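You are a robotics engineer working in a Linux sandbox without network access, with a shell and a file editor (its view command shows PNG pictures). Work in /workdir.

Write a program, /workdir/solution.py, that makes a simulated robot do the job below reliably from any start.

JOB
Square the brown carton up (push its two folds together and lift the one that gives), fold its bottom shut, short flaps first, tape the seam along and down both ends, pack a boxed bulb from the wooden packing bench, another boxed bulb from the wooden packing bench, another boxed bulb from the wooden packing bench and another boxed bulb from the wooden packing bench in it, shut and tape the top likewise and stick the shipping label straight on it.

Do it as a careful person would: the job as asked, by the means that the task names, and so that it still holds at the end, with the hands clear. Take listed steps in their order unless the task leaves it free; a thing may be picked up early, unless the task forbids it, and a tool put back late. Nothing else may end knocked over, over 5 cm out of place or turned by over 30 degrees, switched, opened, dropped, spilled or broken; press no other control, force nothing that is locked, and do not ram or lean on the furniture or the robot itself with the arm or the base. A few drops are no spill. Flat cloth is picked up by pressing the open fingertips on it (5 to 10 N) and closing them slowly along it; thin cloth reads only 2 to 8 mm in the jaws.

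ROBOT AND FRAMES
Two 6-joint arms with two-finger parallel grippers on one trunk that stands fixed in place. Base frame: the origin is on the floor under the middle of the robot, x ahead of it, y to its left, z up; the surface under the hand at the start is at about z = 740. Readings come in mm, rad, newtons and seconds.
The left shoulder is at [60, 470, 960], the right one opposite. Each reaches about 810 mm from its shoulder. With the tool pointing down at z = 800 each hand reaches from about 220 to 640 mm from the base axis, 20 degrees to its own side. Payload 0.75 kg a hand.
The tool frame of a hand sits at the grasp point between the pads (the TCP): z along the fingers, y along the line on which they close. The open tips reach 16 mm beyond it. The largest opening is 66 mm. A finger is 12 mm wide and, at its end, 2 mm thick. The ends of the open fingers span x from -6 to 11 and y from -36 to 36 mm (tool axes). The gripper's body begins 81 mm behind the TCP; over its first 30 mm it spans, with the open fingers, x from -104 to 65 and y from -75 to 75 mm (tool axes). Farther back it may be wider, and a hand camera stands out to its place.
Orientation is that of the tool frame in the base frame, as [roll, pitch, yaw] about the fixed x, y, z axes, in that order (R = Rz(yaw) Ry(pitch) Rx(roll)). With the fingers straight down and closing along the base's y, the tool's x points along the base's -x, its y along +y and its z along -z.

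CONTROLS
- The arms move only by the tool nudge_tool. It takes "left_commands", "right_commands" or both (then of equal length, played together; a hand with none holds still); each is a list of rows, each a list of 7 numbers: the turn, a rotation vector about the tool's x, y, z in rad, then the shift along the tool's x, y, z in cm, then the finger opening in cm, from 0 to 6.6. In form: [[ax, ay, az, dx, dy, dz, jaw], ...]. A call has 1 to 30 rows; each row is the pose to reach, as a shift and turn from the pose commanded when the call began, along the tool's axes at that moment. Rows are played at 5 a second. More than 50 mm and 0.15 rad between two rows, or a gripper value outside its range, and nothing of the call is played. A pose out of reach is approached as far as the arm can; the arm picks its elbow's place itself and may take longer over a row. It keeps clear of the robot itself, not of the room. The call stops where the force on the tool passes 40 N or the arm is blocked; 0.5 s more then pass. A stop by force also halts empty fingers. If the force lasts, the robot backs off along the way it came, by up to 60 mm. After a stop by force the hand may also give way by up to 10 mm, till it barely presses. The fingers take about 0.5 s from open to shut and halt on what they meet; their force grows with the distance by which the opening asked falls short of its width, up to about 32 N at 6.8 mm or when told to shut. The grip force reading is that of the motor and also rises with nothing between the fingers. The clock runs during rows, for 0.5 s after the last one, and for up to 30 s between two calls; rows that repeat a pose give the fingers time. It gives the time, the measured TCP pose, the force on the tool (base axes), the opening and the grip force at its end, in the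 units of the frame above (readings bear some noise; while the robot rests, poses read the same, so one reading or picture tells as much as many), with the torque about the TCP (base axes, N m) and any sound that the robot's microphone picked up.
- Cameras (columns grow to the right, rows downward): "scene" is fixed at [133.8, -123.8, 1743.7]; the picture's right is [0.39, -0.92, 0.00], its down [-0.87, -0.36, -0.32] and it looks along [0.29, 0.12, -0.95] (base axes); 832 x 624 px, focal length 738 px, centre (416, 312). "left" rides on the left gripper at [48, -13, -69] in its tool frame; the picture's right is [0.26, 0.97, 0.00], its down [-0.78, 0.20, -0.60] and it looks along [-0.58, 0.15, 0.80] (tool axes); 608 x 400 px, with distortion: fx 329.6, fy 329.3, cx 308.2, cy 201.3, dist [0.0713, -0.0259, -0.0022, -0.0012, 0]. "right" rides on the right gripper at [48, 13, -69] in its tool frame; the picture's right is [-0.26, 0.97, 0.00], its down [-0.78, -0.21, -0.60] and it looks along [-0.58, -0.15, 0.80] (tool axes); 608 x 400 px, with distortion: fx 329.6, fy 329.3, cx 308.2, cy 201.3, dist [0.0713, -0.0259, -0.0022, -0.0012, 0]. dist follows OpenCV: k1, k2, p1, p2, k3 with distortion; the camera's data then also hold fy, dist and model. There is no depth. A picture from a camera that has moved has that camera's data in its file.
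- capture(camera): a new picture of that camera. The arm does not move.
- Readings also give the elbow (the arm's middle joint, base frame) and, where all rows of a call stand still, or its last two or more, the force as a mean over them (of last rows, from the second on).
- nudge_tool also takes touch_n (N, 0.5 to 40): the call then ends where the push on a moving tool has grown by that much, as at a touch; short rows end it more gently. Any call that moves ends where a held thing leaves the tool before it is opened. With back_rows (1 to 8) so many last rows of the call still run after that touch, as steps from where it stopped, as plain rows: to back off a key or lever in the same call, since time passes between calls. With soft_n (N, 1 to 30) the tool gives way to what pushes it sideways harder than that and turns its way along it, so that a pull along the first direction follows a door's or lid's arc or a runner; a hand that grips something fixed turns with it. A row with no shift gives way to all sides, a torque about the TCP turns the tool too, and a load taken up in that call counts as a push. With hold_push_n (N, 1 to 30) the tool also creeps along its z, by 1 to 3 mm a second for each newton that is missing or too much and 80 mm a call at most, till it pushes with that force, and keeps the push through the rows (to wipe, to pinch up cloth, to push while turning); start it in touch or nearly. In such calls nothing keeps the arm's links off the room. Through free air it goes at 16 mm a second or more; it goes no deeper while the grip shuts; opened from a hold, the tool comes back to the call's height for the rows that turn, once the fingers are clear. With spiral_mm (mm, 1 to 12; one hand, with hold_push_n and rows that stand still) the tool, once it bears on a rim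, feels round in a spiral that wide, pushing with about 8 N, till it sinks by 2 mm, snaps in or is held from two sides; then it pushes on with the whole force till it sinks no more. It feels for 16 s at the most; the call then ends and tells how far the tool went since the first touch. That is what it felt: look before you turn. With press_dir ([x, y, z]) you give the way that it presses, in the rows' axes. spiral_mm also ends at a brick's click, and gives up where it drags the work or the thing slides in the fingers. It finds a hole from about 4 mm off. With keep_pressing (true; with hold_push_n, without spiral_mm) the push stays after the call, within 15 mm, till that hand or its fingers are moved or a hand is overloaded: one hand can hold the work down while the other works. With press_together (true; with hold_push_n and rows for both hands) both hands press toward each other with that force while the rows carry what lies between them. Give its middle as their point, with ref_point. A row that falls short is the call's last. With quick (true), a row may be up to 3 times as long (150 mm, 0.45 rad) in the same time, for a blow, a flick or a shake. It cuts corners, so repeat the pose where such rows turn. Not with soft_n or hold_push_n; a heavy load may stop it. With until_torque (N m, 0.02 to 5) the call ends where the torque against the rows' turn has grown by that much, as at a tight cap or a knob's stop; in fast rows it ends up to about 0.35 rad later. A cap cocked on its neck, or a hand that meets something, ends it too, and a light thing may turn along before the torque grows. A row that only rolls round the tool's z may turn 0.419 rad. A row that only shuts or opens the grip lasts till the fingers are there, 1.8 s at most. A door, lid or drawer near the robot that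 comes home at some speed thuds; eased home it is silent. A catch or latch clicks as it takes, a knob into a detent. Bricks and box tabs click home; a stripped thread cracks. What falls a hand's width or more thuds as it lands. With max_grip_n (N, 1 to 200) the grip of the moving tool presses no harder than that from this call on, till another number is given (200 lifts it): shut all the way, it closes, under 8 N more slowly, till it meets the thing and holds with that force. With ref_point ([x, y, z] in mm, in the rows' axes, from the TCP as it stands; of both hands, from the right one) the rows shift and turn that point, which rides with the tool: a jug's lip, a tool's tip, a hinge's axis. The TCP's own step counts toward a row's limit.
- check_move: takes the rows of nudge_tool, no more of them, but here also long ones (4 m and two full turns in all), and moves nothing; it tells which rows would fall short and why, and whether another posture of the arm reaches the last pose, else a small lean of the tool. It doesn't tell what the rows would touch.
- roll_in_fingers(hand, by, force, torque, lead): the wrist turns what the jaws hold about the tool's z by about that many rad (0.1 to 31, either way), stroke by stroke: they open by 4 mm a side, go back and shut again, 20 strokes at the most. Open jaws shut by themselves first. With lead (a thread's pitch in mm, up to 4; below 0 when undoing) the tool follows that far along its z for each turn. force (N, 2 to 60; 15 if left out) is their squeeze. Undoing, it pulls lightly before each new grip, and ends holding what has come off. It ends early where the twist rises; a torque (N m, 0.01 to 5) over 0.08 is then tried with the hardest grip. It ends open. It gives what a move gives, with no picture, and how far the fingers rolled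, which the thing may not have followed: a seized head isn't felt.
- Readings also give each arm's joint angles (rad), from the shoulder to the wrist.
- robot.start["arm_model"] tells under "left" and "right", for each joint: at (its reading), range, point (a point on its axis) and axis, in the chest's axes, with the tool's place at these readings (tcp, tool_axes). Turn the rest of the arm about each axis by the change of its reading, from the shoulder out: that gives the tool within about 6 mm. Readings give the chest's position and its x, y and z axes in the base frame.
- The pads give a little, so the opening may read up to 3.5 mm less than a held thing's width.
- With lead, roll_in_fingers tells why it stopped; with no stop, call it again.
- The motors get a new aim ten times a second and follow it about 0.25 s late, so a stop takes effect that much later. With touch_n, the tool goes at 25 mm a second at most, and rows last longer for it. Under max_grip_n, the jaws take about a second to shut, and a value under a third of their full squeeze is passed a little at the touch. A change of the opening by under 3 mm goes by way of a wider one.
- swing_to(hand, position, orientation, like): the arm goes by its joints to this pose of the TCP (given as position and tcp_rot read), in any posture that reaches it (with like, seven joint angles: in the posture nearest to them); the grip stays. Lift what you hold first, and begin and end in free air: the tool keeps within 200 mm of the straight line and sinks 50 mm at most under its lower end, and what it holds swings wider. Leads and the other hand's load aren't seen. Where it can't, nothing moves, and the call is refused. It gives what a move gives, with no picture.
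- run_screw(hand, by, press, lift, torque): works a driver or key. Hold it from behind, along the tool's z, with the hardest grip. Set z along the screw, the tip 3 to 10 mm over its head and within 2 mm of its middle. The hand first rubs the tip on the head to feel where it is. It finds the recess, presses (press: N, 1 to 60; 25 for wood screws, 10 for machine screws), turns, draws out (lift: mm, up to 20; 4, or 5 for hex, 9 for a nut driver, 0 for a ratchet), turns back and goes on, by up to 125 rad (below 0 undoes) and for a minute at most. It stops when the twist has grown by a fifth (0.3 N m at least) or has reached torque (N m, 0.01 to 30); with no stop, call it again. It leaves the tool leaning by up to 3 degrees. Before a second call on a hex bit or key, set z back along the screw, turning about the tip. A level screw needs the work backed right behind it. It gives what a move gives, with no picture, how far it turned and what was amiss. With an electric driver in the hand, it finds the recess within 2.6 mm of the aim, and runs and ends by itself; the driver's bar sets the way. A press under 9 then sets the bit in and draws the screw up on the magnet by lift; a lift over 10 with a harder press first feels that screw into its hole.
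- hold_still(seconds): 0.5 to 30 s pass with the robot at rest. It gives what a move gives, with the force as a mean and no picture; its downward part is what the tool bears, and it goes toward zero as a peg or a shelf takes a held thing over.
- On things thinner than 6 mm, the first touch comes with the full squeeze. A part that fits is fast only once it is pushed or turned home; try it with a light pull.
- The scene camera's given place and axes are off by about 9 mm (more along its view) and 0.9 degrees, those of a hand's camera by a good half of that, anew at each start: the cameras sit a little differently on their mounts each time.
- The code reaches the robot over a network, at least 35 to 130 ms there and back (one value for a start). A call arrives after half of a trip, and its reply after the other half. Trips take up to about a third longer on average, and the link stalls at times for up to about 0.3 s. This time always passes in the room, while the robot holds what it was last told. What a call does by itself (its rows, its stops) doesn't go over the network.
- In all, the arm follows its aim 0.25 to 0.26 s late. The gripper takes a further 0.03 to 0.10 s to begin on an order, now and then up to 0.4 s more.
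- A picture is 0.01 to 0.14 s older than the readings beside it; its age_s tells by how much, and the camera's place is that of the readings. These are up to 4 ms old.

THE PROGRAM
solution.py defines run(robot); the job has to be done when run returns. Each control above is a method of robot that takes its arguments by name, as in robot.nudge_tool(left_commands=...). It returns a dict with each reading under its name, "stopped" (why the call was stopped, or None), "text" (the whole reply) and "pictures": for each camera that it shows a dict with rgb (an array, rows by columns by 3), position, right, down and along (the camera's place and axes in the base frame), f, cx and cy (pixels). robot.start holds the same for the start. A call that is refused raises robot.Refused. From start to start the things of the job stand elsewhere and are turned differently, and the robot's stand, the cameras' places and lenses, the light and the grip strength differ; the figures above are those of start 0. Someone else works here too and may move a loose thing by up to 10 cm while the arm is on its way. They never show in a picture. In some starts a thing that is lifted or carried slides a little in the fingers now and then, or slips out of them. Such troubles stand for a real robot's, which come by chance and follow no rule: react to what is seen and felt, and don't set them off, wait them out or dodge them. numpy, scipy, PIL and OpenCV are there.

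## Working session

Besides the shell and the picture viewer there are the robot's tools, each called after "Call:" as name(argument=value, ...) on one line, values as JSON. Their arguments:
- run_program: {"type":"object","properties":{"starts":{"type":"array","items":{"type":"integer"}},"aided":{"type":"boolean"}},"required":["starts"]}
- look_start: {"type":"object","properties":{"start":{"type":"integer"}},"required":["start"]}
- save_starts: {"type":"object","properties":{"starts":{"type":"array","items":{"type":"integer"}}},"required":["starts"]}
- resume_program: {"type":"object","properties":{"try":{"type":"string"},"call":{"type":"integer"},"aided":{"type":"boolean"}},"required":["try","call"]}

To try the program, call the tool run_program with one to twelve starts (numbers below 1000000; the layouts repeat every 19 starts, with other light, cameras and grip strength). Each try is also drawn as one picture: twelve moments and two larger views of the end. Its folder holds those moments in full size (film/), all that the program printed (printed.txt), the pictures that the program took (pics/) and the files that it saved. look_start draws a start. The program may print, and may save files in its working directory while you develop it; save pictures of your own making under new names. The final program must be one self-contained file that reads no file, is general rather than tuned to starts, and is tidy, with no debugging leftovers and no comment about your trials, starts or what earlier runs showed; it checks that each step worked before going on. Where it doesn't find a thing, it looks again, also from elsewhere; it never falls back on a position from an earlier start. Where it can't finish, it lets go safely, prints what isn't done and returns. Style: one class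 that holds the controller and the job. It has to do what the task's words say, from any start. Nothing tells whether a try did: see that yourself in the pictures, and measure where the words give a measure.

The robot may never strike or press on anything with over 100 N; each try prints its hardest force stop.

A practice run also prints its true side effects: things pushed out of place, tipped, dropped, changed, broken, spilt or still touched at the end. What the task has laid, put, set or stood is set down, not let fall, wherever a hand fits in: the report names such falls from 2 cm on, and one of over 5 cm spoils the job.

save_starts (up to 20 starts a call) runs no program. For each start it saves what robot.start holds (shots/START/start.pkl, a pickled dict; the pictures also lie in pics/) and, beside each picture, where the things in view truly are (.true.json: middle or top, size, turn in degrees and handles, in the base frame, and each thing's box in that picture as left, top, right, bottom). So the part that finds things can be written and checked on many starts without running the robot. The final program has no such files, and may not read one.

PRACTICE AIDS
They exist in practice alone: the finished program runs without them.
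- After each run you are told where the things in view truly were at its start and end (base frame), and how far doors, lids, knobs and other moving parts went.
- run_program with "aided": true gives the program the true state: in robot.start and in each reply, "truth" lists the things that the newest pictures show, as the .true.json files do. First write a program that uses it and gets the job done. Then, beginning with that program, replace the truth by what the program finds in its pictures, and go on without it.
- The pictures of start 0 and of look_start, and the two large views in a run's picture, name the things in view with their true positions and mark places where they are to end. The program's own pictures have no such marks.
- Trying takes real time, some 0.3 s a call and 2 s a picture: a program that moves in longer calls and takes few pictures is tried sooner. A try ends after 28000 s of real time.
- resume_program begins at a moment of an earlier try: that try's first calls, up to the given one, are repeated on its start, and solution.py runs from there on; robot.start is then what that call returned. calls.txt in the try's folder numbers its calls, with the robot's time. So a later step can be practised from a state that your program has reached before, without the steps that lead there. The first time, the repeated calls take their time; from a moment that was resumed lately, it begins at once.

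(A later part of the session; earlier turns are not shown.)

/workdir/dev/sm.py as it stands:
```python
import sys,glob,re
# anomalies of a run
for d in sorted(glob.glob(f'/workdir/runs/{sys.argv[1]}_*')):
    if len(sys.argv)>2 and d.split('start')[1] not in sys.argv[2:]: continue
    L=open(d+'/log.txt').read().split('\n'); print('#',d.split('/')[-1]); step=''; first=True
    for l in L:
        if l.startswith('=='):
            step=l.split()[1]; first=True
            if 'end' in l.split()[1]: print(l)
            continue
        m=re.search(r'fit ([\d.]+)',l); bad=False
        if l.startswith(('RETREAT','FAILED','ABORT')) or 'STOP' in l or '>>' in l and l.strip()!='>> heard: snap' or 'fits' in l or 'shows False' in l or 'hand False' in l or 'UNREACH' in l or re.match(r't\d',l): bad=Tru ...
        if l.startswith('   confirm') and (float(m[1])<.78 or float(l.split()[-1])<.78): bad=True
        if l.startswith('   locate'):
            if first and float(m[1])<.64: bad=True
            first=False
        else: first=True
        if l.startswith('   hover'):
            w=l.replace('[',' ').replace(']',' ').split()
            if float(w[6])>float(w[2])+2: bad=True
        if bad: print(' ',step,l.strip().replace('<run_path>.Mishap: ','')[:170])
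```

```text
truly, parts that move: brown carton left bottom flap turns from 90 (shut) to 0 (open) degrees: 0 at the start, 0 to 96.2 on the way, 89.7 at the end; brown carton front bottom flap turns from 90 (shut) to 0 (open) degrees: 0 at the start, 0 to 90.3 on the way, 89.9 at the end; brown carton left wall turns from 90 (shut) to 0 (open) degrees: 2 at the start, 2 to 135 on the way, 89.9 at the end; brown carton back bottom flap turns from 90 (shut) to 0 (open) degrees: 0 at the start, 0 to 90.3 on the way, 89.7 at the end; brown carton left top flap turns from 90 (shut) to 0 (open) degrees: 0 at the start, 0 to 9 on the way, 8.7 at the end; brown carton back wall turns from 90 (shut) to 0 (open) degrees: 178 at the start, 45 to 178 on the way, 90.1 at the end; brown carton front top flap turns from 90 (shut) to 0 (open) degrees: 0 at the start, 0 to 1.5 on the way, 0.1 at the end; brown carton back top flap turns from 90 (shut) to 0 (open) degrees: 0 at the start, -15.4 to 0 on the way, -0.8 at the end
Trying to tape the bottom: the tape gun hangs askew in the fingers
Trying to turn the carton over: a pose is out of reach
Trying to turn the carton over: a pose is out of reach
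Trying to turn the carton over: the arm was stopped
Getting clear: the arm was stopped
Trying to turn the carton over: it is not to be seen
ABORT SystemError('too many retreats')

start 18: the program ran to its end; ended at 1453 s after 642 calls; force stops 0; side effects: none; picture: runs/081_start18/film.png
truly, at the start (base frame, mm): brown carton middle [390.0, -140.0, 742.0], turned -90.0 degrees; boxed bulb middle [309.0, 165.0, 764.0], turned -4.0 degrees; brown carton inside top [340.0, -140.0, 823.0], turned -90.0 degrees; boxed bulb middle [303.0, 70.0, 764.0], turned 3.0 degrees; boxed bulb middle [435.0, 164.0, 764.0], turned 5.0 degrees; boxed bulb middle [455.0, 55.0, 764.0], turned 78.0 degrees; shipping label middle [575.0, 115.0, 815.0], turned -90.0 degrees; brown carton left bottom flap middle [298.0, -100.0, 748.0], turned to 0.0 degrees (shut 90.0, open 0.0); brown carton front bottom flap middle [294.0, -140.0, 742.0], turned to 0.0 degrees (shut 90.0, open 0.0); brown carton left wall middle [390.0, -100.0, 748.0], turned to 2.0 degrees (shut 90.0, open 0.0); label feeder middle [601.0, 115.0, 777.0], turned -90.0 degrees; brown carton left top flap middle [482.0, -100.0, 748.0], turned to 0.0 degrees (shut 90.0, open 0.0); brown carton back bottom flap middle [294.0, -300.0, 751.0], turned to 0.0 degrees (shut 90.0, open 0.0); brown carton front top flap middle [486.0, -140.0, 742.0], turned to 0.0 degrees (shut 90.0, open 0.0); brown carton back wall middle [390.0, -300.0, 751.0], turned to 178.0 degrees (shut 90.0, open 0.0); brown carton back top flap middle [486.0, -300.0, 751.0], turned to 0.0 degrees (shut 90.0, open 0.0)
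truly, at the end (base frame, mm): brown carton middle [422.0, -159.0, 797.0], turned -43.0 degrees; shipping label middle [389.0, -194.0, 855.0], turned -133.0 degrees; red tape gun middle [423.0, -551.0, 769.0], turned 4.0 degrees; brown carton left top flap middle [307.0, -164.0, 849.0], turned to 90.0 degrees (shut 90.0, open 0.0); brown carton left wall middle [277.0, -136.0, 797.0], turned to 89.8 degrees (shut 90.0, open 0.0); brown carton right top flap middle [425.0, -275.0, 849.0], turned to 90.0 degrees (shut 90.0, open 0.0); brown carton back top flap middle [338.0, -249.0, 853.0], turned to 90.1 degrees (shut 90.0, open 0.0); brown carton front top flap middle [394.0, -189.0, 853.0], turned to 90.3 degrees (shut 90.0, open 0.0); brown carton back wall middle [310.0, -279.0, 797.0], turned to 90.2 degrees (shut 90.0, open 0.0); brown carton right wall middle [455.0, -302.0, 797.0], turned to 89.8 degrees (shut 90.0, open 0.0); label feeder middle [601.0, 115.0, 777.0], turned -90.0 degrees
truly, parts that move: brown carton left bottom flap turns from 90 (shut) to 0 (open) degrees: 0 at the start, 0 to 96.6 on the way, 89.7 at the end; brown carton front bottom flap turns from 90 (shut) to 0 (open) degrees: 0 at the start, 0 to 90.3 on the way, 90 at the end; brown carton left wall turns from 90 (shut) to 0 (open) degrees: 2 at the start, 2 to 135 on the way, 89.8 at the end; brown carton left top flap turns from 90 (shut) to 0 (open) degrees: 0 at the start, 0 to 97 on the way, 90 at the end; brown carton back bottom flap turns from 90 (shut) to 0 (open) degrees: 0 at the start, 0 to 90.3 on the way, 90 at the end; brown carton front top flap turns from 90 (shut) to 0 (open) degrees: 0 at the start, -39.7 to 90.3 on the way, 90.3 at the end; brown carton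 back wall turns from 90 (shut) to 0 (open) degrees: 178 at the start, 45 to 178 on the way, 90.2 at the end; brown carton back top flap turns from 90 (shut) to 0 (open) degrees: 0 at the start, -38.9 to 90.3 on the way, 90.1 at the end
Trying to move the bulbs out of the way: it is not where it was

start 25: the program ran to its end; ended at 1316 s after 587 calls; force stops 0; side effects: none; picture: runs/081_start25/film.png
truly, at the start (base frame, mm): brown carton middle [376.0, -199.0, 742.0], turned -84.0 degrees; boxed bulb middle [496.0, 120.0, 764.0], turned -8.0 degrees; brown carton inside top [326.0, -204.0, 823.0], turned -84.0 degrees; boxed bulb middle [355.0, 15.0, 764.0], turned -24.0 degrees; boxed bulb middle [365.0, 161.0, 764.0], turned -30.0 degrees; boxed bulb middle [493.0, 8.0, 764.0], turned 116.0 degrees; shipping label middle [635.0, 73.0, 815.0], turned -95.0 degrees; brown carton left wall middle [371.0, -159.0, 748.0], turned to 2.0 degrees (shut 90.0, open 0.0); brown carton left bottom flap middle [280.0, -169.0, 748.0], turned to 0.0 degrees (shut 90.0, open 0.0); brown carton front bottom flap middle [280.0, -209.0, 742.0], turned to 0.0 degrees (shut 90.0, open 0.0); brown carton left top flap middle [463.0, -149.0, 748.0], turned to 0.0 degrees (shut 90.0, open 0.0); brown carton front top flap middle [472.0, -189.0, 742.0], turned to 0.0 degrees (shut 90.0, open 0.0); brown carton back wall middle [393.0, -358.0, 751.0], turned to 178.0 degrees (shut 90.0, open 0.0); brown carton back bottom flap middle [297.0, -368.0, 751.0], turned to 0.0 degrees (shut 90.0, open 0.0); brown carton back top flap middle [489.0, -348.0, 751.0], turned to 0.0 degrees (shut 90.0, open 0.0); carton leaflet middle [694.0, -246.0, 873.0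], turned -91.0 degrees
truly, at the end (base frame, mm): brown carton middle [451.0, -152.0, 797.0], turned -44.0 degrees; boxed bulb middle [468.0, -218.0, 771.0], turned 135.0 degrees; boxed bulb middle [384.0, -140.0, 771.0], turned -44.0 degrees; shipping label middle [635.0, 73.0, 815.0], turned -95.0 degrees; red tape gun middle [311.0, -544.0, 767.0], turned 34.0 degrees; brown carton left top flap middle [336.0, -154.0, 851.0], turned to 87.2 degrees (shut 90.0, open 0.0); brown carton front top flap middle [430.0, -175.0, 879.0], turned to 50.5 degrees (shut 90.0, open 0.0); brown carton left wall middle [307.0, -126.0, 797.0], turned to 89.9 degrees (shut 90.0, open 0.0); brown carton back top flap middle [359.0, -247.0, 879.0], turned to 50.4 degrees (shut 90.0, open 0.0); brown carton back wall middle [337.0, -270.0, 797.0], turned to 90.1 degrees (shut 90.0, open 0.0); brown carton right top flap middle [453.0, -268.0, 851.0], turned to 87.2 degrees (shut 90.0, open 0.0); brown carton right wall middle [482.0, -296.0, 797.0], turned to 89.9 degrees (shut 90.0, open 0.0); label feeder middle [661.0, 70.0, 777.0], turned -95.0 degrees; brown carton front bottom flap middle [423.0, -182.0, 742.0], turned to 90.0 degrees (shut 90.0, open 0.0); brown carton right bottom flap middle [453.0, -268.0, 745.0], turned to 89.7 degrees (shut 90.0, open 0.0)
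truly, parts that move: brown carton left wall turns from 90 (shut) to 0 (open) degrees: 2 at the start, 2 to 131.5 on the way, 89.9 at the end; brown carton left bottom flap turns from 90 (shut) to 0 (open) degrees: 0 at the start, 0 to 96.1 on the way, 89.7 at the end; brown carton front bottom flap turns from 90 (shut) to 0 (open) degrees: 0 at the start, 0 to 90.3 on the way, 90 at the end; brown carton left top flap turns from 90 (shut) to 0 (open) degrees: 0 at the start, 0 to 96.5 on the way, 87.2 at the end; brown carton front top flap turns from 90 (shut) to 0 (open) degrees: 0 at the start, -42.9 to 90.3 on the way, 50.5 at the end; brown carton back wall turns from 90 (shut) to 0 (open) degrees: 178 at the start, 48.5 to 178 on the way, 90.1 at the end; brown carton back bottom flap turns from 90 (shut) to 0 (open) degrees: 0 at the start, 0 to 90.3 on the way, 90 at the end; brown carton back top flap turns from 90 (shut) to 0 (open) degrees: 0 at the start, -41.1 to 90.3 on the way, 50.4 at the end
Trying to move the bulbs out of the way: it is not where it was
Trying to tape the top: the arm was stopped
Trying to tape the top: the tape gun is not to be seen
Trying to tape the top: the tape gun is not to be seen
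Trying to tape the top: the tape gun is not to be seen
ABORT SystemError('too many retreats')

start 35: the program ran to its end; ended at 904 s after 401 calls; force stops 1, the hardest at 50 N; side effects: none; picture: runs/081_start35/film.png
truly, at the start (base frame, mm): brown carton middle [416.0, -228.0, 742.0], turned -80.0 degrees; boxed bulb middle [362.0, 162.0, 764.0], turned 22.0 degrees; brown carton inside top [367.0, -237.0, 823.0], turned -80.0 degrees; boxed bulb middle [339.0, 10.0, 764.0], turned -18.0 degrees; boxed bulb middle [497.0, 162.0, 764.0], turned 4.0 degrees; boxed bulb middle [468.0, 17.0, 764.0], turned 167.0 degrees; shipping label middle [631.0, 99.0, 815.0], turned -67.0 degrees; brown carton left bottom flap middle [317.0, -205.0, 748.0], turned to 0.0 degrees (shut 90.0, open 0.0); brown carton front bottom flap middle [321.0, -245.0, 742.0], turned to 0.0 degrees (shut 90.0, open 0.0); brown carton left wall middle [409.0, -189.0, 748.0], turned to 2.0 degrees (shut 90.0, open 0.0); label feeder middle [655.0, 109.0, 777.0], turned -67.0 degrees; brown carton left top flap middle [500.0, -173.0, 748.0], turned to 0.0 degrees (shut 90.0, open 0.0); brown carton front top flap middle [510.0, -212.0, 742.0], turned to 0.0 degrees (shut 90.0, open 0.0); brown carton back bottom flap middle [349.0, -403.0, 751.0], turned to 0.0 degrees (shut 90.0, open 0.0)
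truly, at the end (base frame, mm): brown carton middle [379.0, 13.0, 905.0], turned -93.0 degrees; boxed bulb middle [288.0, 288.0, 764.0], turned 91.0 degrees; boxed bulb middle [363.0, 288.0, 764.0], turned 91.0 degrees; boxed bulb middle [436.0, 280.0, 764.0], turned 88.0 degrees; boxed bulb middle [508.0, 289.0, 764.0], turned 90.0 degrees; shipping label middle [631.0, 99.0, 815.0], turned -67.0 degrees; brown carton right wall middle [373.0, -109.0, 823.0], turned to 89.9 degrees (shut 90.0, open 0.0); brown carton left wall middle [385.0, 135.0, 823.0], turned to 89.9 degrees (shut 90.0, open 0.0); brown carton right top flap middle [280.0, -104.0, 824.0], turned to 0.0 degrees (shut 90.0, open 0.0); brown carton left top flap middle [292.0, 139.0, 823.0], turned to 0.0 degrees (shut 90.0, open 0.0); brown carton left bottom flap middle [434.0, 92.0, 824.0], turned to 89.8 degrees (shut 90.0, open 0.0); brown carton front bottom flap middle [434.0, 10.0, 865.0], turned to 90.1 degrees (shut 90.0, open 0.0); brown carton front top flap middle [282.0, 18.0, 905.0], turned to -0.0 degrees (shut 90.0, open 0.0); brown carton back bottom flap middle [434.0, 10.0, 782.0], turned to 90.1 degrees (shut 90.0, open 0.0); brown carton back wall middle [379.0, 13.0, 742.0], turned to 90.1 degrees (shut 90.0, open 0.0); brown carton back top flap middle [282.0, 18.0, 742.0], turned to 0.9 degrees (shut 90.0, open 0.0)
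truly, parts that move: brown carton left bottom flap turns from 90 (shut) to 0 (open) degrees: 0 at the start, 0 to 96.1 on the way, 89.8 at the end; brown carton front bottom flap turns from 90 (shut) to 0 (open) degrees: 0 at the start, 0 to 90.3 on the way, 90.1 at the end; brown carton left wall turns from 90 (shut) to 0 (open) degrees: 2 at the start, 2 to 133.2 on the way, 89.9 at the end; brown carton left top flap turns from 90 (shut) to 0 (open) degrees: 0 at the start, 0 to 0 on the way, 0 at the end; brown carton front top flap turns from 90 (shut) to 0 (open) degrees: 0 at the start, -0.1 to 2.5 on the way, -0 at the end; brown carton back bottom flap turns from 90 (shut) to 0 (open) degrees: 0 at the start, 0 to 90.3 on the way, 90.1 at the end; brown carton back wall turns from 90 (shut) to 0 (open) degrees: 178 at the start, 46.8 to 178 on the way, 90.1 at the end; brown carton back top flap turns from 90 (shut) to 0 (open) degrees: 0 at the start, -0.9 to 0.9 on the way, 0.9 at the end
Trying to move the bulbs out of the way: the arm was stopped
Trying to turn the carton over: a pose is out of reach
Trying to turn the carton over: a pose is out of reach
Trying to turn the carton over: a pose is out of reach
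Trying to turn the carton over: a pose is out of reach
ABORT SystemError('too many retreats')
```

```bash
cd /workdir; free -m | head -2; cat /sys/fs/cgroup/memory.max /sys/fs/cgroup/memory.peak /sys/fs/cgroup/memory.events 2>/dev/null | tr '\n' ' '; cat runs/081_start2/printed.txt | tail -3; python3 dev/sm.py 081 4 8 11 12 13 15 25 35 5 18| grep -v 'fits\|not to be seen' | cut -c1-150 | awk '!s[$0]++'
```

```text
               total        used        free      shared  buff/cache   available
Mem:            3984         357        3454          13         399        3627
# 081_start11
  1 RETREAT the bulb is not in the fingers ['set_aside:983', 'pick_bulb:1712', 'pick_bulb:951', 'check_bulb:958']
  22 RETREAT the pictures show that it did not work []
  22 UNREACHABLE left 1 6 [423 -111 844] [ 0.04 -0.47 -0.88] wrist 606.0
  22 RETREAT a pose is out of reach ['bring:1486', 'shift_carton:1116', 'carry:1107', 'together:587', 'follow:580', 'play:1638', 'play:542']
  22 UNREACHABLE left 1 6 [424 -110 844] [ 0.04 -0.47 -0.88] wrist 606.0
  22 ABORT SystemError('too many retreats')
# 081_start12
  4 confirm bulb_ (508 298 88) d [-3.5 10.2] -2.4 fit 0.49 57 tint 0.75
  4 RETREAT it is not where it was ['set_aside:986', 'confirm:1681', 'confirm:808']
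  10 confirm gun_s (672 -699 -6) d [ 0.3 -0. ] 0.2 fit 0.75 85 tint 1.0
  10 t604.3 settle_gun:1264 r [405 -548 1172] e[4 -15 -9] F[0 0 -1] j0.0
  10 STOP stopped in row 29 (right hand): the held thing left the tool; the commanded pose is now the measured one
  10 >> heard: thud, thud
  10 RETREAT the arm was stopped ['tape:1374', 'settle_gun:1264', 'swing:595', 'follow:580', 'play:1638', 'play:556']
  10 ABORT SystemError('too many retreats')
# 081_start13
  10 confirm gun_s (684 -571 -14) d [ 0.1 -0. ] 0.0 fit 0.76 101 tint 1.0
  11 RETREAT a pose is out of reach ['bring:1486', 'shift_carton:1116', 'carry:1104', 'swing:593']
  11 FAILED turn the carton over
# 081_start15
  10 gun in hand False 0.61 hang 68.0 at [-218.   34.  -11.]
  10 RETREAT the tape gun hangs askew in the fingers ['tape:1374', 'settle_gun:1270']
  12 UNREACHABLE right 2 19 [316 -118 876] [ 0.47  0.66 -0.58] wrist 275.0
  12 RETREAT a pose is out of reach ['roll_carton:1135', 'carry:1109', 'together:587', 'follow:580', 'play:1638', 'play:542']
  12 locate carton (494 -56 -6) z 798 d [116 -71] [0 0 90 90 90 90] fit 0.39 1226
  12 UNREACHABLE right 2 19 [312 -103 876] [ 0.46  0.67 -0.58] wrist 285.0
  12 locate carton (382 95 -6) z 798 d [4 80] [0 0 90 90 90 90] fit 0.35 1412
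  12 t946.7 carry:1109 l [335 182 877] e[-66 30 38] F[2 12 -3] j66.0 | r [309 -97 874] e[-92 25 35] F[-2 -12 -4] j65.6
  12 >> right hand out of reach, approached as far as the arm can: row 4 (row 4: joint 4 at its end (1 is at the shoulder); short by 10.0 mm and 0.087
  12 RETREAT the arm was stopped ['roll_carton:1135', 'carry:1109', 'together:587', 'follow:580', 'play:1638', 'play:556']
  12 t958.0 draw_back:1447 r [292 -112 979] e[-1 0 -87] F[1 0 -1] j65.6
  12 >> right hand out of reach, approached as far as the arm can: row 7 (row 7: the arm can't take that pose from this posture; short by 7.0 mm and 0
  12 locate carton (413 39 -3) z 798 d [35 24] [0 0 90 90 90 90] fit 0.35 1323
  12 ABORT SystemError('too many retreats')
# 081_start18
  4 confirm bulb_ (453 74 76) d [-1.5 11.4] -2.9 fit 0.36 42 tint 0.54
  4 RETREAT it is not where it was ['set_aside:983', 'pick_bulb:1712', 'pick_bulb:947', 'confirm:1681', 'confirm:808']
  22 >> heard: snap, rip, rip
== end 1452.0
# 081_start25
  4 confirm bulb_ (498 -6 118) d [ 12.  -12.3] 2.0 fit 0.0 17 tint 0.13
  22 t1204.0 settle_gun:1264 r [406 -559 1149] e[5 -25 -31] F[-1 0 0] j0.0
  22 STOP stopped in row 21 (right hand): the held thing left the tool; the commanded pose is now the measured one
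  22 >> heard: thud
  22 RETREAT the arm was stopped ['tape:1374', 'settle_gun:1264', 'swing:595', 'follow:580', 'play:1638', 'play:556']
# 081_start35
  2 t156.6 pick_bulb:949 l [365 164 804] e[0 -2 23] F[0 0 6] j66.0
  2 STOP stopped in row 5 (left hand): the force on the tool passed its limit at 50 N (the readings are from after the stop); the commanded pose is no
  2 RETREAT the arm was stopped ['set_aside:983', 'pick_bulb:1712', 'pick_bulb:949', 'move:1705', 'move:583', 'follow:580', 'play:1638', 'play:556']
  3 confirm bulb_ (438 302 89) d [-0.6 12.5] -0.6 fit 0.7 23 tint 0.93
  12 UNREACHABLE right 3 6 [351 -123 845] [ 0.53  0.68 -0.5 ] wrist 280.0
  12 RETREAT a pose is out of reach ['roll_carton:1135', 'carry:1107', 'together:587', 'follow:580', 'play:1638', 'play:542']
  12 UNREACHABLE right 2 6 [351 -121 845] [ 0.53  0.68 -0.5 ] wrist 282.0
  12 UNREACHABLE right 2 6 [352 -121 845] [ 0.53  0.68 -0.5 ] wrist 282.0
# 081_start4
  6 locate carton (365 15 -1) z 876 d [-13 0] [1 0 -25 23 0 -3] fit 0.53 1537
  6 locate carton (369 16 -4) z 876 d [-9 1] [2 0 -12 26 0 10] fit 0.5 1534
  6 locate carton (367 15 -1) z 876 d [-11 0] [1 0 -9 23 0 -3] fit 0.54 1557
  6 locate carton (366 15 -1) z 876 d [-12 0] [1 0 -25 23 -1 -3] fit 0.52 1538
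  6 FAILED stand the carton on end
# 081_start5
  3 RETREAT the bulb is not in the fingers ['set_aside:983', 'pick_bulb:1712', 'pick_bulb:951', 'check_bulb:958']
== end 1476.3
# 081_start8
  2 confirm bulb_ (381 189 0) d [12.1  0.5] -0.2 fit 0.71 21 tint 0.75
  2 confirm bulb_ (366 392 91) d [-2.  12.1] 0.5 fit 0.6 20 tint 0.9
  17 confirm bulb_ (428 370 89) d [-11.3 -12.3] -1.4 fit 0.24 29 tint 0.53
  17 RETREAT it is not where it was ['pack_bulb:1000', 'pick_bulb:1712', 'pick_bulb:947', 'confirm:1681', 'confirm:808']
  17 confirm bulb_ (389 369 90) d [-0.2 10.2] -0.1 fit 0.75 24 tint 1.0
  24 hover likeliest:1689 23 [-8 -16] far 51 [-16 -16]
  24 RETREAT the carton is not where it was ['put_label_on:1432', 'stick_label:1415', 'unmoved:1685', 'unmoved:815']
  24 confirm label (699 189 -1) d [-1.6  7.6] -1.2 fit 0.52 27 tint 0.36
  24 RETREAT it is not where it was ['put_label_on:1431', 'take_label:1392', 'confirm:1681', 'confirm:808']
  24 confirm label (700 193 -3) d [-0.9 11.7] -3.1 fit 0.38 26 tint 0.36
  24 confirm label (698 188 0) d [-2.6  6.2] -0.1 fit 0.59 27 tint 0.36
  24 ABORT SystemError('too many retreats')
```

```bash
cd /workdir; ls; wc -l src/*.py; free -m; nproc; ls runs | tail -15
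```

```text
__pycache__
dev
pics
runs
shots
solution.py
src
src_ctx8
src_truth_ok
src_vis1
start0
  248 src/a_head.py
  216 src/a_shapes.py
  141 src/b_ctrl.py
  295 src/c_see.py
  312 src/d_job.py
  166 src/f_tape.py
   50 src/g_label.py
  132 src/g_main.py
  187 src/h.py
    1 src/t1.py
   19 src/t2.py
    5 src/t3.py
   18 src/t4.py
    4 src/z_run.py
 1794 total
               total        used        free      shared  buff/cache   available
Mem:            3984         351        3495          13         365        3632
Swap:              0           0           0
2
078_start14
079_start14
080_start3
081_start11
081_start12
081_start13
081_start15
081_start18
081_start2
081_start25
081_start35
081_start4
081_start5
081_start7
081_start8
```

```bash
cd /workdir/src; cat a_head.py b_ctrl.py
```

```text
"""Set up a folding carton with two arms, pack four boxed bulbs, tape it and label it.

Lengths are in mm, forces in N. Poses are 4 x 4 matrices in the base frame. Joint angles are
in rad, other angles in degrees.
"""
from functools import partial
from itertools import product
from types import SimpleNamespace

import cv2
import numpy as np
from scipy.spatial.transform import Rotation

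X, Y, Z = np.eye(3)
HANDS = ("left", "right")
CAMERAS = (*HANDS, "scene")
SIDE = {"left": 1, "right": -1}

# The arms: links, joint ranges, and how the soft joints give way.
LINKS = np.array([[0, 0, 0], [59.55, 0, 300], [0, 0, 200], [0, 0, 100], [0, 0, 104.7], [0, 0, 95]])
JOINT_LOW = np.array([-3.054, -1.815, 0.035, -3.054, -1.832, -3.054])
JOINT_HIGH = np.array([3.054, 1.221, 3.106, 3.054, 2.199, 3.054])
STIFFNESS = np.array([68, 265, 200, 36, 65, 12.0])  # N m / rad
FRICTION = np.array([3, 11, 7.5, 4, 4, 3]) / 1000  # rad by which a joint trails its aim
SAG = np.array([0, 15, 12, 80, 25, 0]) / 1000  # rad for each m of gravity's lever
FINGERTIP = 16
OPEN = 66

# Where the hand cameras sit on the tools; the pictures' data give the same.
CAMERA_AT = np.array([48, -13, -69])
CAMERA_AXES = np.array([[0.26, 0.97, 0], [-0.78, 0.2, -0.6], [-0.58, 0.15, 0.8]])

# Joint angles from which each hand's camera surveys the bench.
SURVEY = np.array([[0.65, 0.04, 1.67, -0.03, 1.64, -0.39], [0.56, -0.39, 2.42, 0.28, 0.53, -1.62],
                   [1.2, 0.39, 1.55, -0.88, 1.05, -1.8], [1.0, 0.78, 0.78, 0.0, 1.55, -0.59],
                   [1.07, 0.65, 0.73, 0.08, 1.92, 0.25], [0.67, 0.07, 2.22, 1.67, 0.94, -0.08],
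                   [-0.14, 0.39, 1.84, 0.82, 1.88, -0.92], [-0.2, -0.06, 2.27, 1.49, 1.03, 2.05]])

# How far off things may be (mm and rad): six joints and a mount, one picture, a thing on the bench.
ERROR_SPREAD = {hand: np.array([0.018, 0.005, 0.006, 0.05, 0.02, 0.035, 3, 3, 7, 0.007, 0.007, 0.007]) for hand in HANDS}
ERROR_SPREAD["scene"] = np.array([0, 0, 0, 0, 0, 0, 6, 6, 14, 0.012, 0.012, 0.012])
POSE_SLACK = np.array([1, 1, 1, 0.0035, 0.0035, 0.0035])
FLAT = (40, 40, 0, 0, 0, 0.3)
KNOWN = (4, 4, 0, 0, 0, 0.06)
EDGE_NOISE = 2.5  # pixels
CLEAR_EDGE = 0.04  # change of brightness for each pixel
DIRECTIONS = 12
WHITE, BROWN, RED, DARK = range(DIRECTIONS, DIRECTIONS + 4)

# The things. A carton's frame lies in the middle of its walls: y along the seam, z up.
BENCH = 740
HALF = np.array([80, 120, 56])
FLAP = 80
CARD = 3.5
BULB = np.array([44, 24, 24])
GUN_WEIGHT = 3.7
GUN_MASS_CENTRE = np.array([-105, 50, 0])  # from the roller: x to the nose, y to the roll's side
ROLLER_RADIUS = 11.5
GUN_HANG = 68
HANDLE_PLAY = 6.3  # how far a push on the roller turns the handle in the fingers
TOP = 58  # the shut flaps' outer face
GIVE = 1.5  # how far they sink under the roller
FLOOR = -50  # the inner face of the shut bottom
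TAPE_LEG = 55
FEEDER = 75
LABEL = np.array([57, 38])
LABEL_ACROSS = 35
LABEL_PINCH = 12
LABEL_PITCH = 28

TRIES = 4

# Forces.
SQUEEZE = 8
WALL_PRESS = 6
TOP_PRESS = 8
LOOSE_GRIP = 14  # lets the gun's handle swivel between the pads
FIRM_GRIP = 24


class Mishap(Exception):
    """A step did not go as it should."""


def unit(v):
    return np.asarray(v, float) / np.linalg.norm(v)


def sin(degrees):
    return np.sin(np.radians(degrees))


def cos(degrees):
    return np.cos(np.radians(degrees))


def from_rotvec(v):
    return cv2.Rodrigues(np.asarray(v, float))[0]


def to_rotvec(R):
    return Rotation.from_matrix(R).as_rotvec()


def turn(axis, degrees):
    return from_rotvec(unit(axis) * np.radians(degrees))


def aim(z, x):
    """The rotation with this z axis and its x axis as near to x as can be."""
    z = unit(z)
    x = unit(x - z * (x @ z))
    return np.column_stack([x, np.cross(z, x), z])


DOWN = aim(-Z, -X)


def pose(p=(0, 0, 0), R=np.eye(3)):
    T = np.eye(4)
    T[:3, :3], T[:3, 3] = R, p
    return T


def flat(x, y, z, yaw):
    return pose([x, y, z], turn(Z, yaw))


def yaw_of(T):
    return np.degrees(np.arctan2(-T[0, 1], T[1, 1]))


def wrap(angle, period=360):
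    return (angle + period / 2) % period - period / 2


def inverse(T):
    return pose(-T[:3, :3].T @ T[:3, 3], T[:3, :3].T)


def place(T, points):
    return np.asarray(points, float) @ T[:3, :3].T + T[:3, 3]


def shifted(T, by):
    return pose(T[:3, 3] + by, T[:3, :3])


def apart(A, B):
    """Distance and angle (rad) between two poses."""
    return np.linalg.norm(A[:3, 3] - B[:3, 3]), np.linalg.norm(to_rotvec(A[:3, :3].T @ B[:3, :3]))


def gap_between(A, B):
    """The shift and turn, in A's axes, that take A to B."""
    D = inverse(A) @ B
    return np.r_[D[:3, 3], to_rotvec(D[:3, :3])]


def blend(A, B, t):
    R = A[:3, :3] @ from_rotvec(to_rotvec(A[:3, :3].T @ B[:3, :3]) * t)
    return pose(A[:3, 3] + (B[:3, 3] - A[:3, 3]) * t, R)


def tips_at(point, R):
    """The tool pose that has the middle of the fingertips at this point."""
    return pose(np.asarray(point, float) - FINGERTIP * R[:, 2], R)


def goal(T, force=(0, 0, 0), jaw=None, point=None):
    """A tool pose, the force that the tool exerts there (at point, else the TCP), and the jaw."""
    lever = np.zeros(3) if point is None else (point - T[:3, 3]) / 1000
    return T, np.r_[force, np.cross(lever, force)], jaw


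def forward(hand, q):
    """The tool pose at these joint angles, and each joint's place and axis."""
    roll = -SIDE[hand] * Z
    T = pose([60, 470 * SIDE[hand], 960])
    points, axes = [], []
    for angle, axis, link in zip(q, (roll, Y, Y, roll, Y, roll), LINKS):
        points.append(T[:3, 3])
        axes.append(T[:3, :3] @ axis)
        R = from_rotvec(axis * angle)
        T = T @ pose(R @ link, R)
    return T, np.array(points), np.array(axes)


def solve(hand, T, margin=0.0):
    """The joint angles for a tool pose, with the wrist bent forward; None if out of reach."""
    side = SIDE[hand]
    wrist = T[:3, 3] - LINKS[4:, 2].sum() * T[:3, 2] - [60, 470 * side, 960]
    upper, fore, crank = np.linalg.norm(LINKS[1]), 300, np.arctan2(LINKS[1, 0], LINKS[1, 2])
    bend = (wrist @ wrist - upper ** 2 - fore ** 2) / (2 * upper * fore)
    if abs(bend) > 1:
        return None
    bend, heading = np.arccos(bend), np.arctan2(wrist[1], wrist[0])
    lift = np.arctan2(np.hypot(*wrist[:2]), wrist[2]) - crank
    lift -= np.arctan2(fore * np.sin(bend), upper + fore * np.cos(bend))
    M = (from_rotvec(Z * heading) @ from_rotvec(Y * (lift + bend + crank))).T @ T[:3, :3]
    q = np.array([-side * heading, lift, bend + crank, -side * np.arctan2(M[1, 2], M[0, 2]),
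                  np.arccos(np.clip(M[2, 2], -1, 1)), -side * np.arctan2(M[2, 1], -M[2, 0])])
    fits = (q > JOINT_LOW + margin).all() and (q < JOINT_HIGH - margin).all()
    return q if fits and bend > 2 * margin and q[4] > margin else None


def camera_on(hand):
    """The pose of a hand's camera in its tool frame."""
    mirror = np.array([1, SIDE[hand], 1])
    return pose(CAMERA_AT * mirror, aim(CAMERA_AXES[2] * mirror, CAMERA_AXES[0] * mirror * SIDE[hand]))


def viewpoint(hand, eye, target):
    """A tool pose in reach that puts the camera at eye, looking at target, as level as can be."""
    level = aim(target - eye, np.cross(Z, target - eye))
    for roll in sorted(range(-180, 180, 15), key=abs):
        T = pose(eye, level @ turn(Z, roll)) @ inverse(camera_on(hand))
        if solve(hand, T, 0.1) is not None:
            return T
    raise Mishap("a viewpoint is out of reach")


def hand_outline(jaw):
    """Points on the fingers, the rail, the mount and the camera of a hand, in its tool frame."""
    fingers = [[x, side * (jaw / 2 + 2 + min(0.42 * back, 25)), FINGERTIP - back]
               for back in range(0, 97, 12) for side in (1, -1) for x in (-6, min(6 + 0.34 * back, 30))]
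    rail = product((-35, 35), range(-75, 76, 30), (-81, -105))
    return np.array([*fingers, *rail, *product((-104, -70, 65), (-28, 28), (-95, -135)), [65, 0, -69]])


def clearance(points, boxes):
    """How far these points stay from boxes, each a pose and its half size."""
    gaps = np.vstack([np.abs(place(inverse(T), points)) - half for T, half in boxes])
    return (np.linalg.norm(np.maximum(gaps, 0), axis=1) + np.minimum(gaps.max(1), 0)).min()


def bulb_grasp(lean, back):
    """The tool's pose in a bulb's frame: leaning along the bulb, and back from its middle that way."""
    return pose([-back, 0, BULB[2] - 7], aim(X * sin(lean) - Z * cos(lean), X))


def gun_grasp(hang, along=0, below=0):
    """The tool's pose in the gun's frame when the nose hangs down from the fingers by this angle.

    along and below tell how far the fingers have crept over the handle.
    """
    return pose([-218 + along, 34, -11 - below], turn(Y, -hang) @ aim(-Z, X)) @ pose(-9 * Z)


class Packer:
    """The controller of both arms and the job."""

    def __init__(self, robot):
        self.robot = robot
        self.reply = robot.start
        self.error = {c: np.zeros(12) for c in CAMERAS}  # true minus read: six joints, then the mount
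        self.on_tool = {}  # where the readings put each hand's camera
        self.fingers = {}  # the pixels that a hand's open fingers cover
        self.slack = {h: np.zeros(6) for h in HANDS}  # the side from which friction holds each joint
        self.load = {h: None for h in HANDS}  # weight and centre of what a hand carries
        self.jaw = {h: OPEN for h in HANDS}
        self.sent, self.target, self.angles = {}, {}, {}
        self.heard = []
        self.again = False  # whether the step in hand has gone wrong before
        self.folds = None  # the carton's shear and flaps; None while it is a flat blank
        self.doubts = []  # the states that the carton may still be in, if it was not seen since
        self.taken_from = None  # where the left hand took the bulb that it holds
        self.gun_home = None
        for camera in HANDS:
            self.on_tool[camera] = inverse(self.read_pose(camera)) @ given_pose(robot.start["pictures"][camera])

    # ------------------------------------------------------------------ the arms

    def read_pose(self, hand):
        R = Rotation.from_euler("xyz", self.reply[hand + "_tcp_rot"]).as_matrix()
        return pose(self.reply[hand + "_position"], R)

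    def read_angles(self, hand):
        q = solve(hand, self.read_pose(hand))
        return np.delete(self.reply[hand + "_joint angles"], 2) if q is None else q

    def tool(self, hand):
        """Where the tool truly is."""
        return forward(hand, self.read_angles(hand) + self.error[hand][:6])[0]

    def aimed(self, hand):
        return self.target[hand][0]

    def miss(self, hand):
        """How far the tool stands from where it was aimed."""
        return (self.tool(hand) - self.aimed(hand))[:3, 3]

    def opening(self, hand):
        return self.reply[hand + "_opening"]

    def synchronise(self, hand):
        """Command the pose in which the arm stands, so that the commanded pose is known again."""
        q = self.read_angles(hand) + self.error[hand][:6]
        self.angles[hand], self.slack[hand] = q, np.zeros(6)
        self.target[hand] = goal(forward(hand, q)[0])
        self.sent[hand] = T = self.command(hand, q, np.zeros(6))
        self.reply = self.robot.swing_to(
            hand=hand, position=T[:3, 3].tolist(), like=list(self.reply[hand + "_joint angles"]),
            orientation=Rotation.from_matrix(T[:3, :3]).as_euler("xyz").tolist())

    def command(self, hand, q, wrench):
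        """The pose to command so that the soft joints come to q and the tool exerts the wrench."""
        T, points, axes = forward(hand, q)
        if self.load[hand] is not None:
            weight, centre = self.load[hand]
            wrench = wrench + goal(T, weight * Z, point=place(T, centre))[1]
        torque = np.cross(axes, T[:3, 3] - points) @ wrench[:3] / 1000 + axes @ wrench[3:]
        lever = np.zeros(6)
        for mass, joints in ((points[2], 2), (points[4], 4), (place(T, -100 * Z), 6)):
            lever[:joints] += (np.cross(mass - points, -Z) * axes).sum(1)[:joints] / 1000
        self.slack[hand] = np.clip(self.slack[hand] + (q - self.angles[hand]) / 0.004, -1, 1)
        self.angles[hand] = q
        lead = torque / STIFFNESS + FRICTION * self.slack[hand] - SAG * lever
        return forward(hand, q - self.error[hand][:6] + lead)[0]

    def play(self, steps, **options):
        """Play steps, each a goal for every moving hand, five a second."""
        hands = list(steps[0])
        angles = [{h: solve(h, step[h][0]) for h in hands} for step in steps]
        if any(q is None for step in angles for q in step.values()):
            raise Mishap("a pose is out of reach")
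        rows, last = [], self.sent
        for step, q in zip(steps, angles):
            poses = {h: self.command(h, q[h], step[h][1]) for h in hands}
            self.target.update(step)
            self.jaw.update({h: step[h][2] for h in hands if step[h][2] is not None})
            count = int(max(max(np.divide(apart(last[h], poses[h]), (48, 0.145))) for h in hands)) + 1
            rows += [{h: (blend(last[h], poses[h], (k + 1) / count), self.jaw[h]) for h in hands}
                     for k in range(count)]
            last = poses
        for first in range(0, len(rows), 30):
            if not self.send(rows[first:first + 30], options):
                for hand in hands:
                    self.synchronise(hand)
                raise Mishap("the arm was stopped")

    def send(self, rows, options):
        commands = {}
        for hand in rows[0]:
            steps = [(inverse(self.sent[hand]) @ row[hand][0], row[hand][1]) for row in rows]
            commands[hand + "_commands"] = [
                np.r_[to_rotvec(D[:3, :3]), D[:3, 3] / 10, jaw / 10].tolist() for D, jaw in steps]
            self.sent[hand] = rows[-1][hand][0]
        self.reply = self.robot.nudge_tool(**commands, **options)
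        self.heard += [line for line in self.reply["text"].splitlines() if "heard: " in line]
        return not self.reply["stopped"] and "hand out of reach" not in self.reply["text"]

    def follow(self, waypoints, speed=170, spin=0.55, **options):
        """Go in straight lines through waypoints, each a pose or goal for every moving hand."""
        steps, last = [], self.target
        for waypoint in waypoints:
            goals = {h: g if isinstance(g, tuple) else goal(g) for h, g in waypoint.items()}
            seconds = max(max(*np.divide(apart(last[h][0], g[0]), (speed, spin)),
                              np.linalg.norm(g[1][:3] - last[h][1][:3]) / 15) for h, g in goals.items())
            count = max(1, int(np.ceil(seconds * 5)))
            steps += [{h: (blend(last[h][0], T, t), last[h][1] + (wrench - last[h][1]) * t, jaw)
                       for h, (T, wrench, jaw) in goals.items()} for t in np.arange(1, count + 1) / count]
            last = goals
        return self.play(steps, **options)

    def move(self, hand, *goals, **options):
        return self.follow([{hand: g} for g in goals], **options)

    def together(self, *makers, **options):
        """Move both hands; each maker gives the next goal of a hand."""
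        return self.follow([{h: make(h) for h in HANDS} for make in makers], **options)

    def swing(self, poses, jaw=None, pace=1):
        """Take hands to their poses joint by joint, through free air."""
        ends = {h: solve(h, T) for h, T in poses.items()}
        if any(q is None for q in ends.values()):
            raise Mishap("a pose is out of reach")
        count = max(2, int(max(np.abs(q - self.angles[h]).max() for h, q in ends.items()) / 0.15))
        return self.follow([{h: goal(forward(h, self.angles[h] + (q - self.angles[h]) * t)[0], jaw=jaw)
                             for h, q in ends.items()} for t in np.arange(1, count + 1) / count],
                           speed=230 * pace, spin=0.7 * pace)

    def grip(self, hand, jaw, force=200):
        self.play([{hand: (*self.target[hand][:2], jaw)}] * 3, max_grip_n=force)
        return self.opening(hand)

    def wait(self, seconds):
        self.reply = self.robot.hold_still(seconds=seconds)
```

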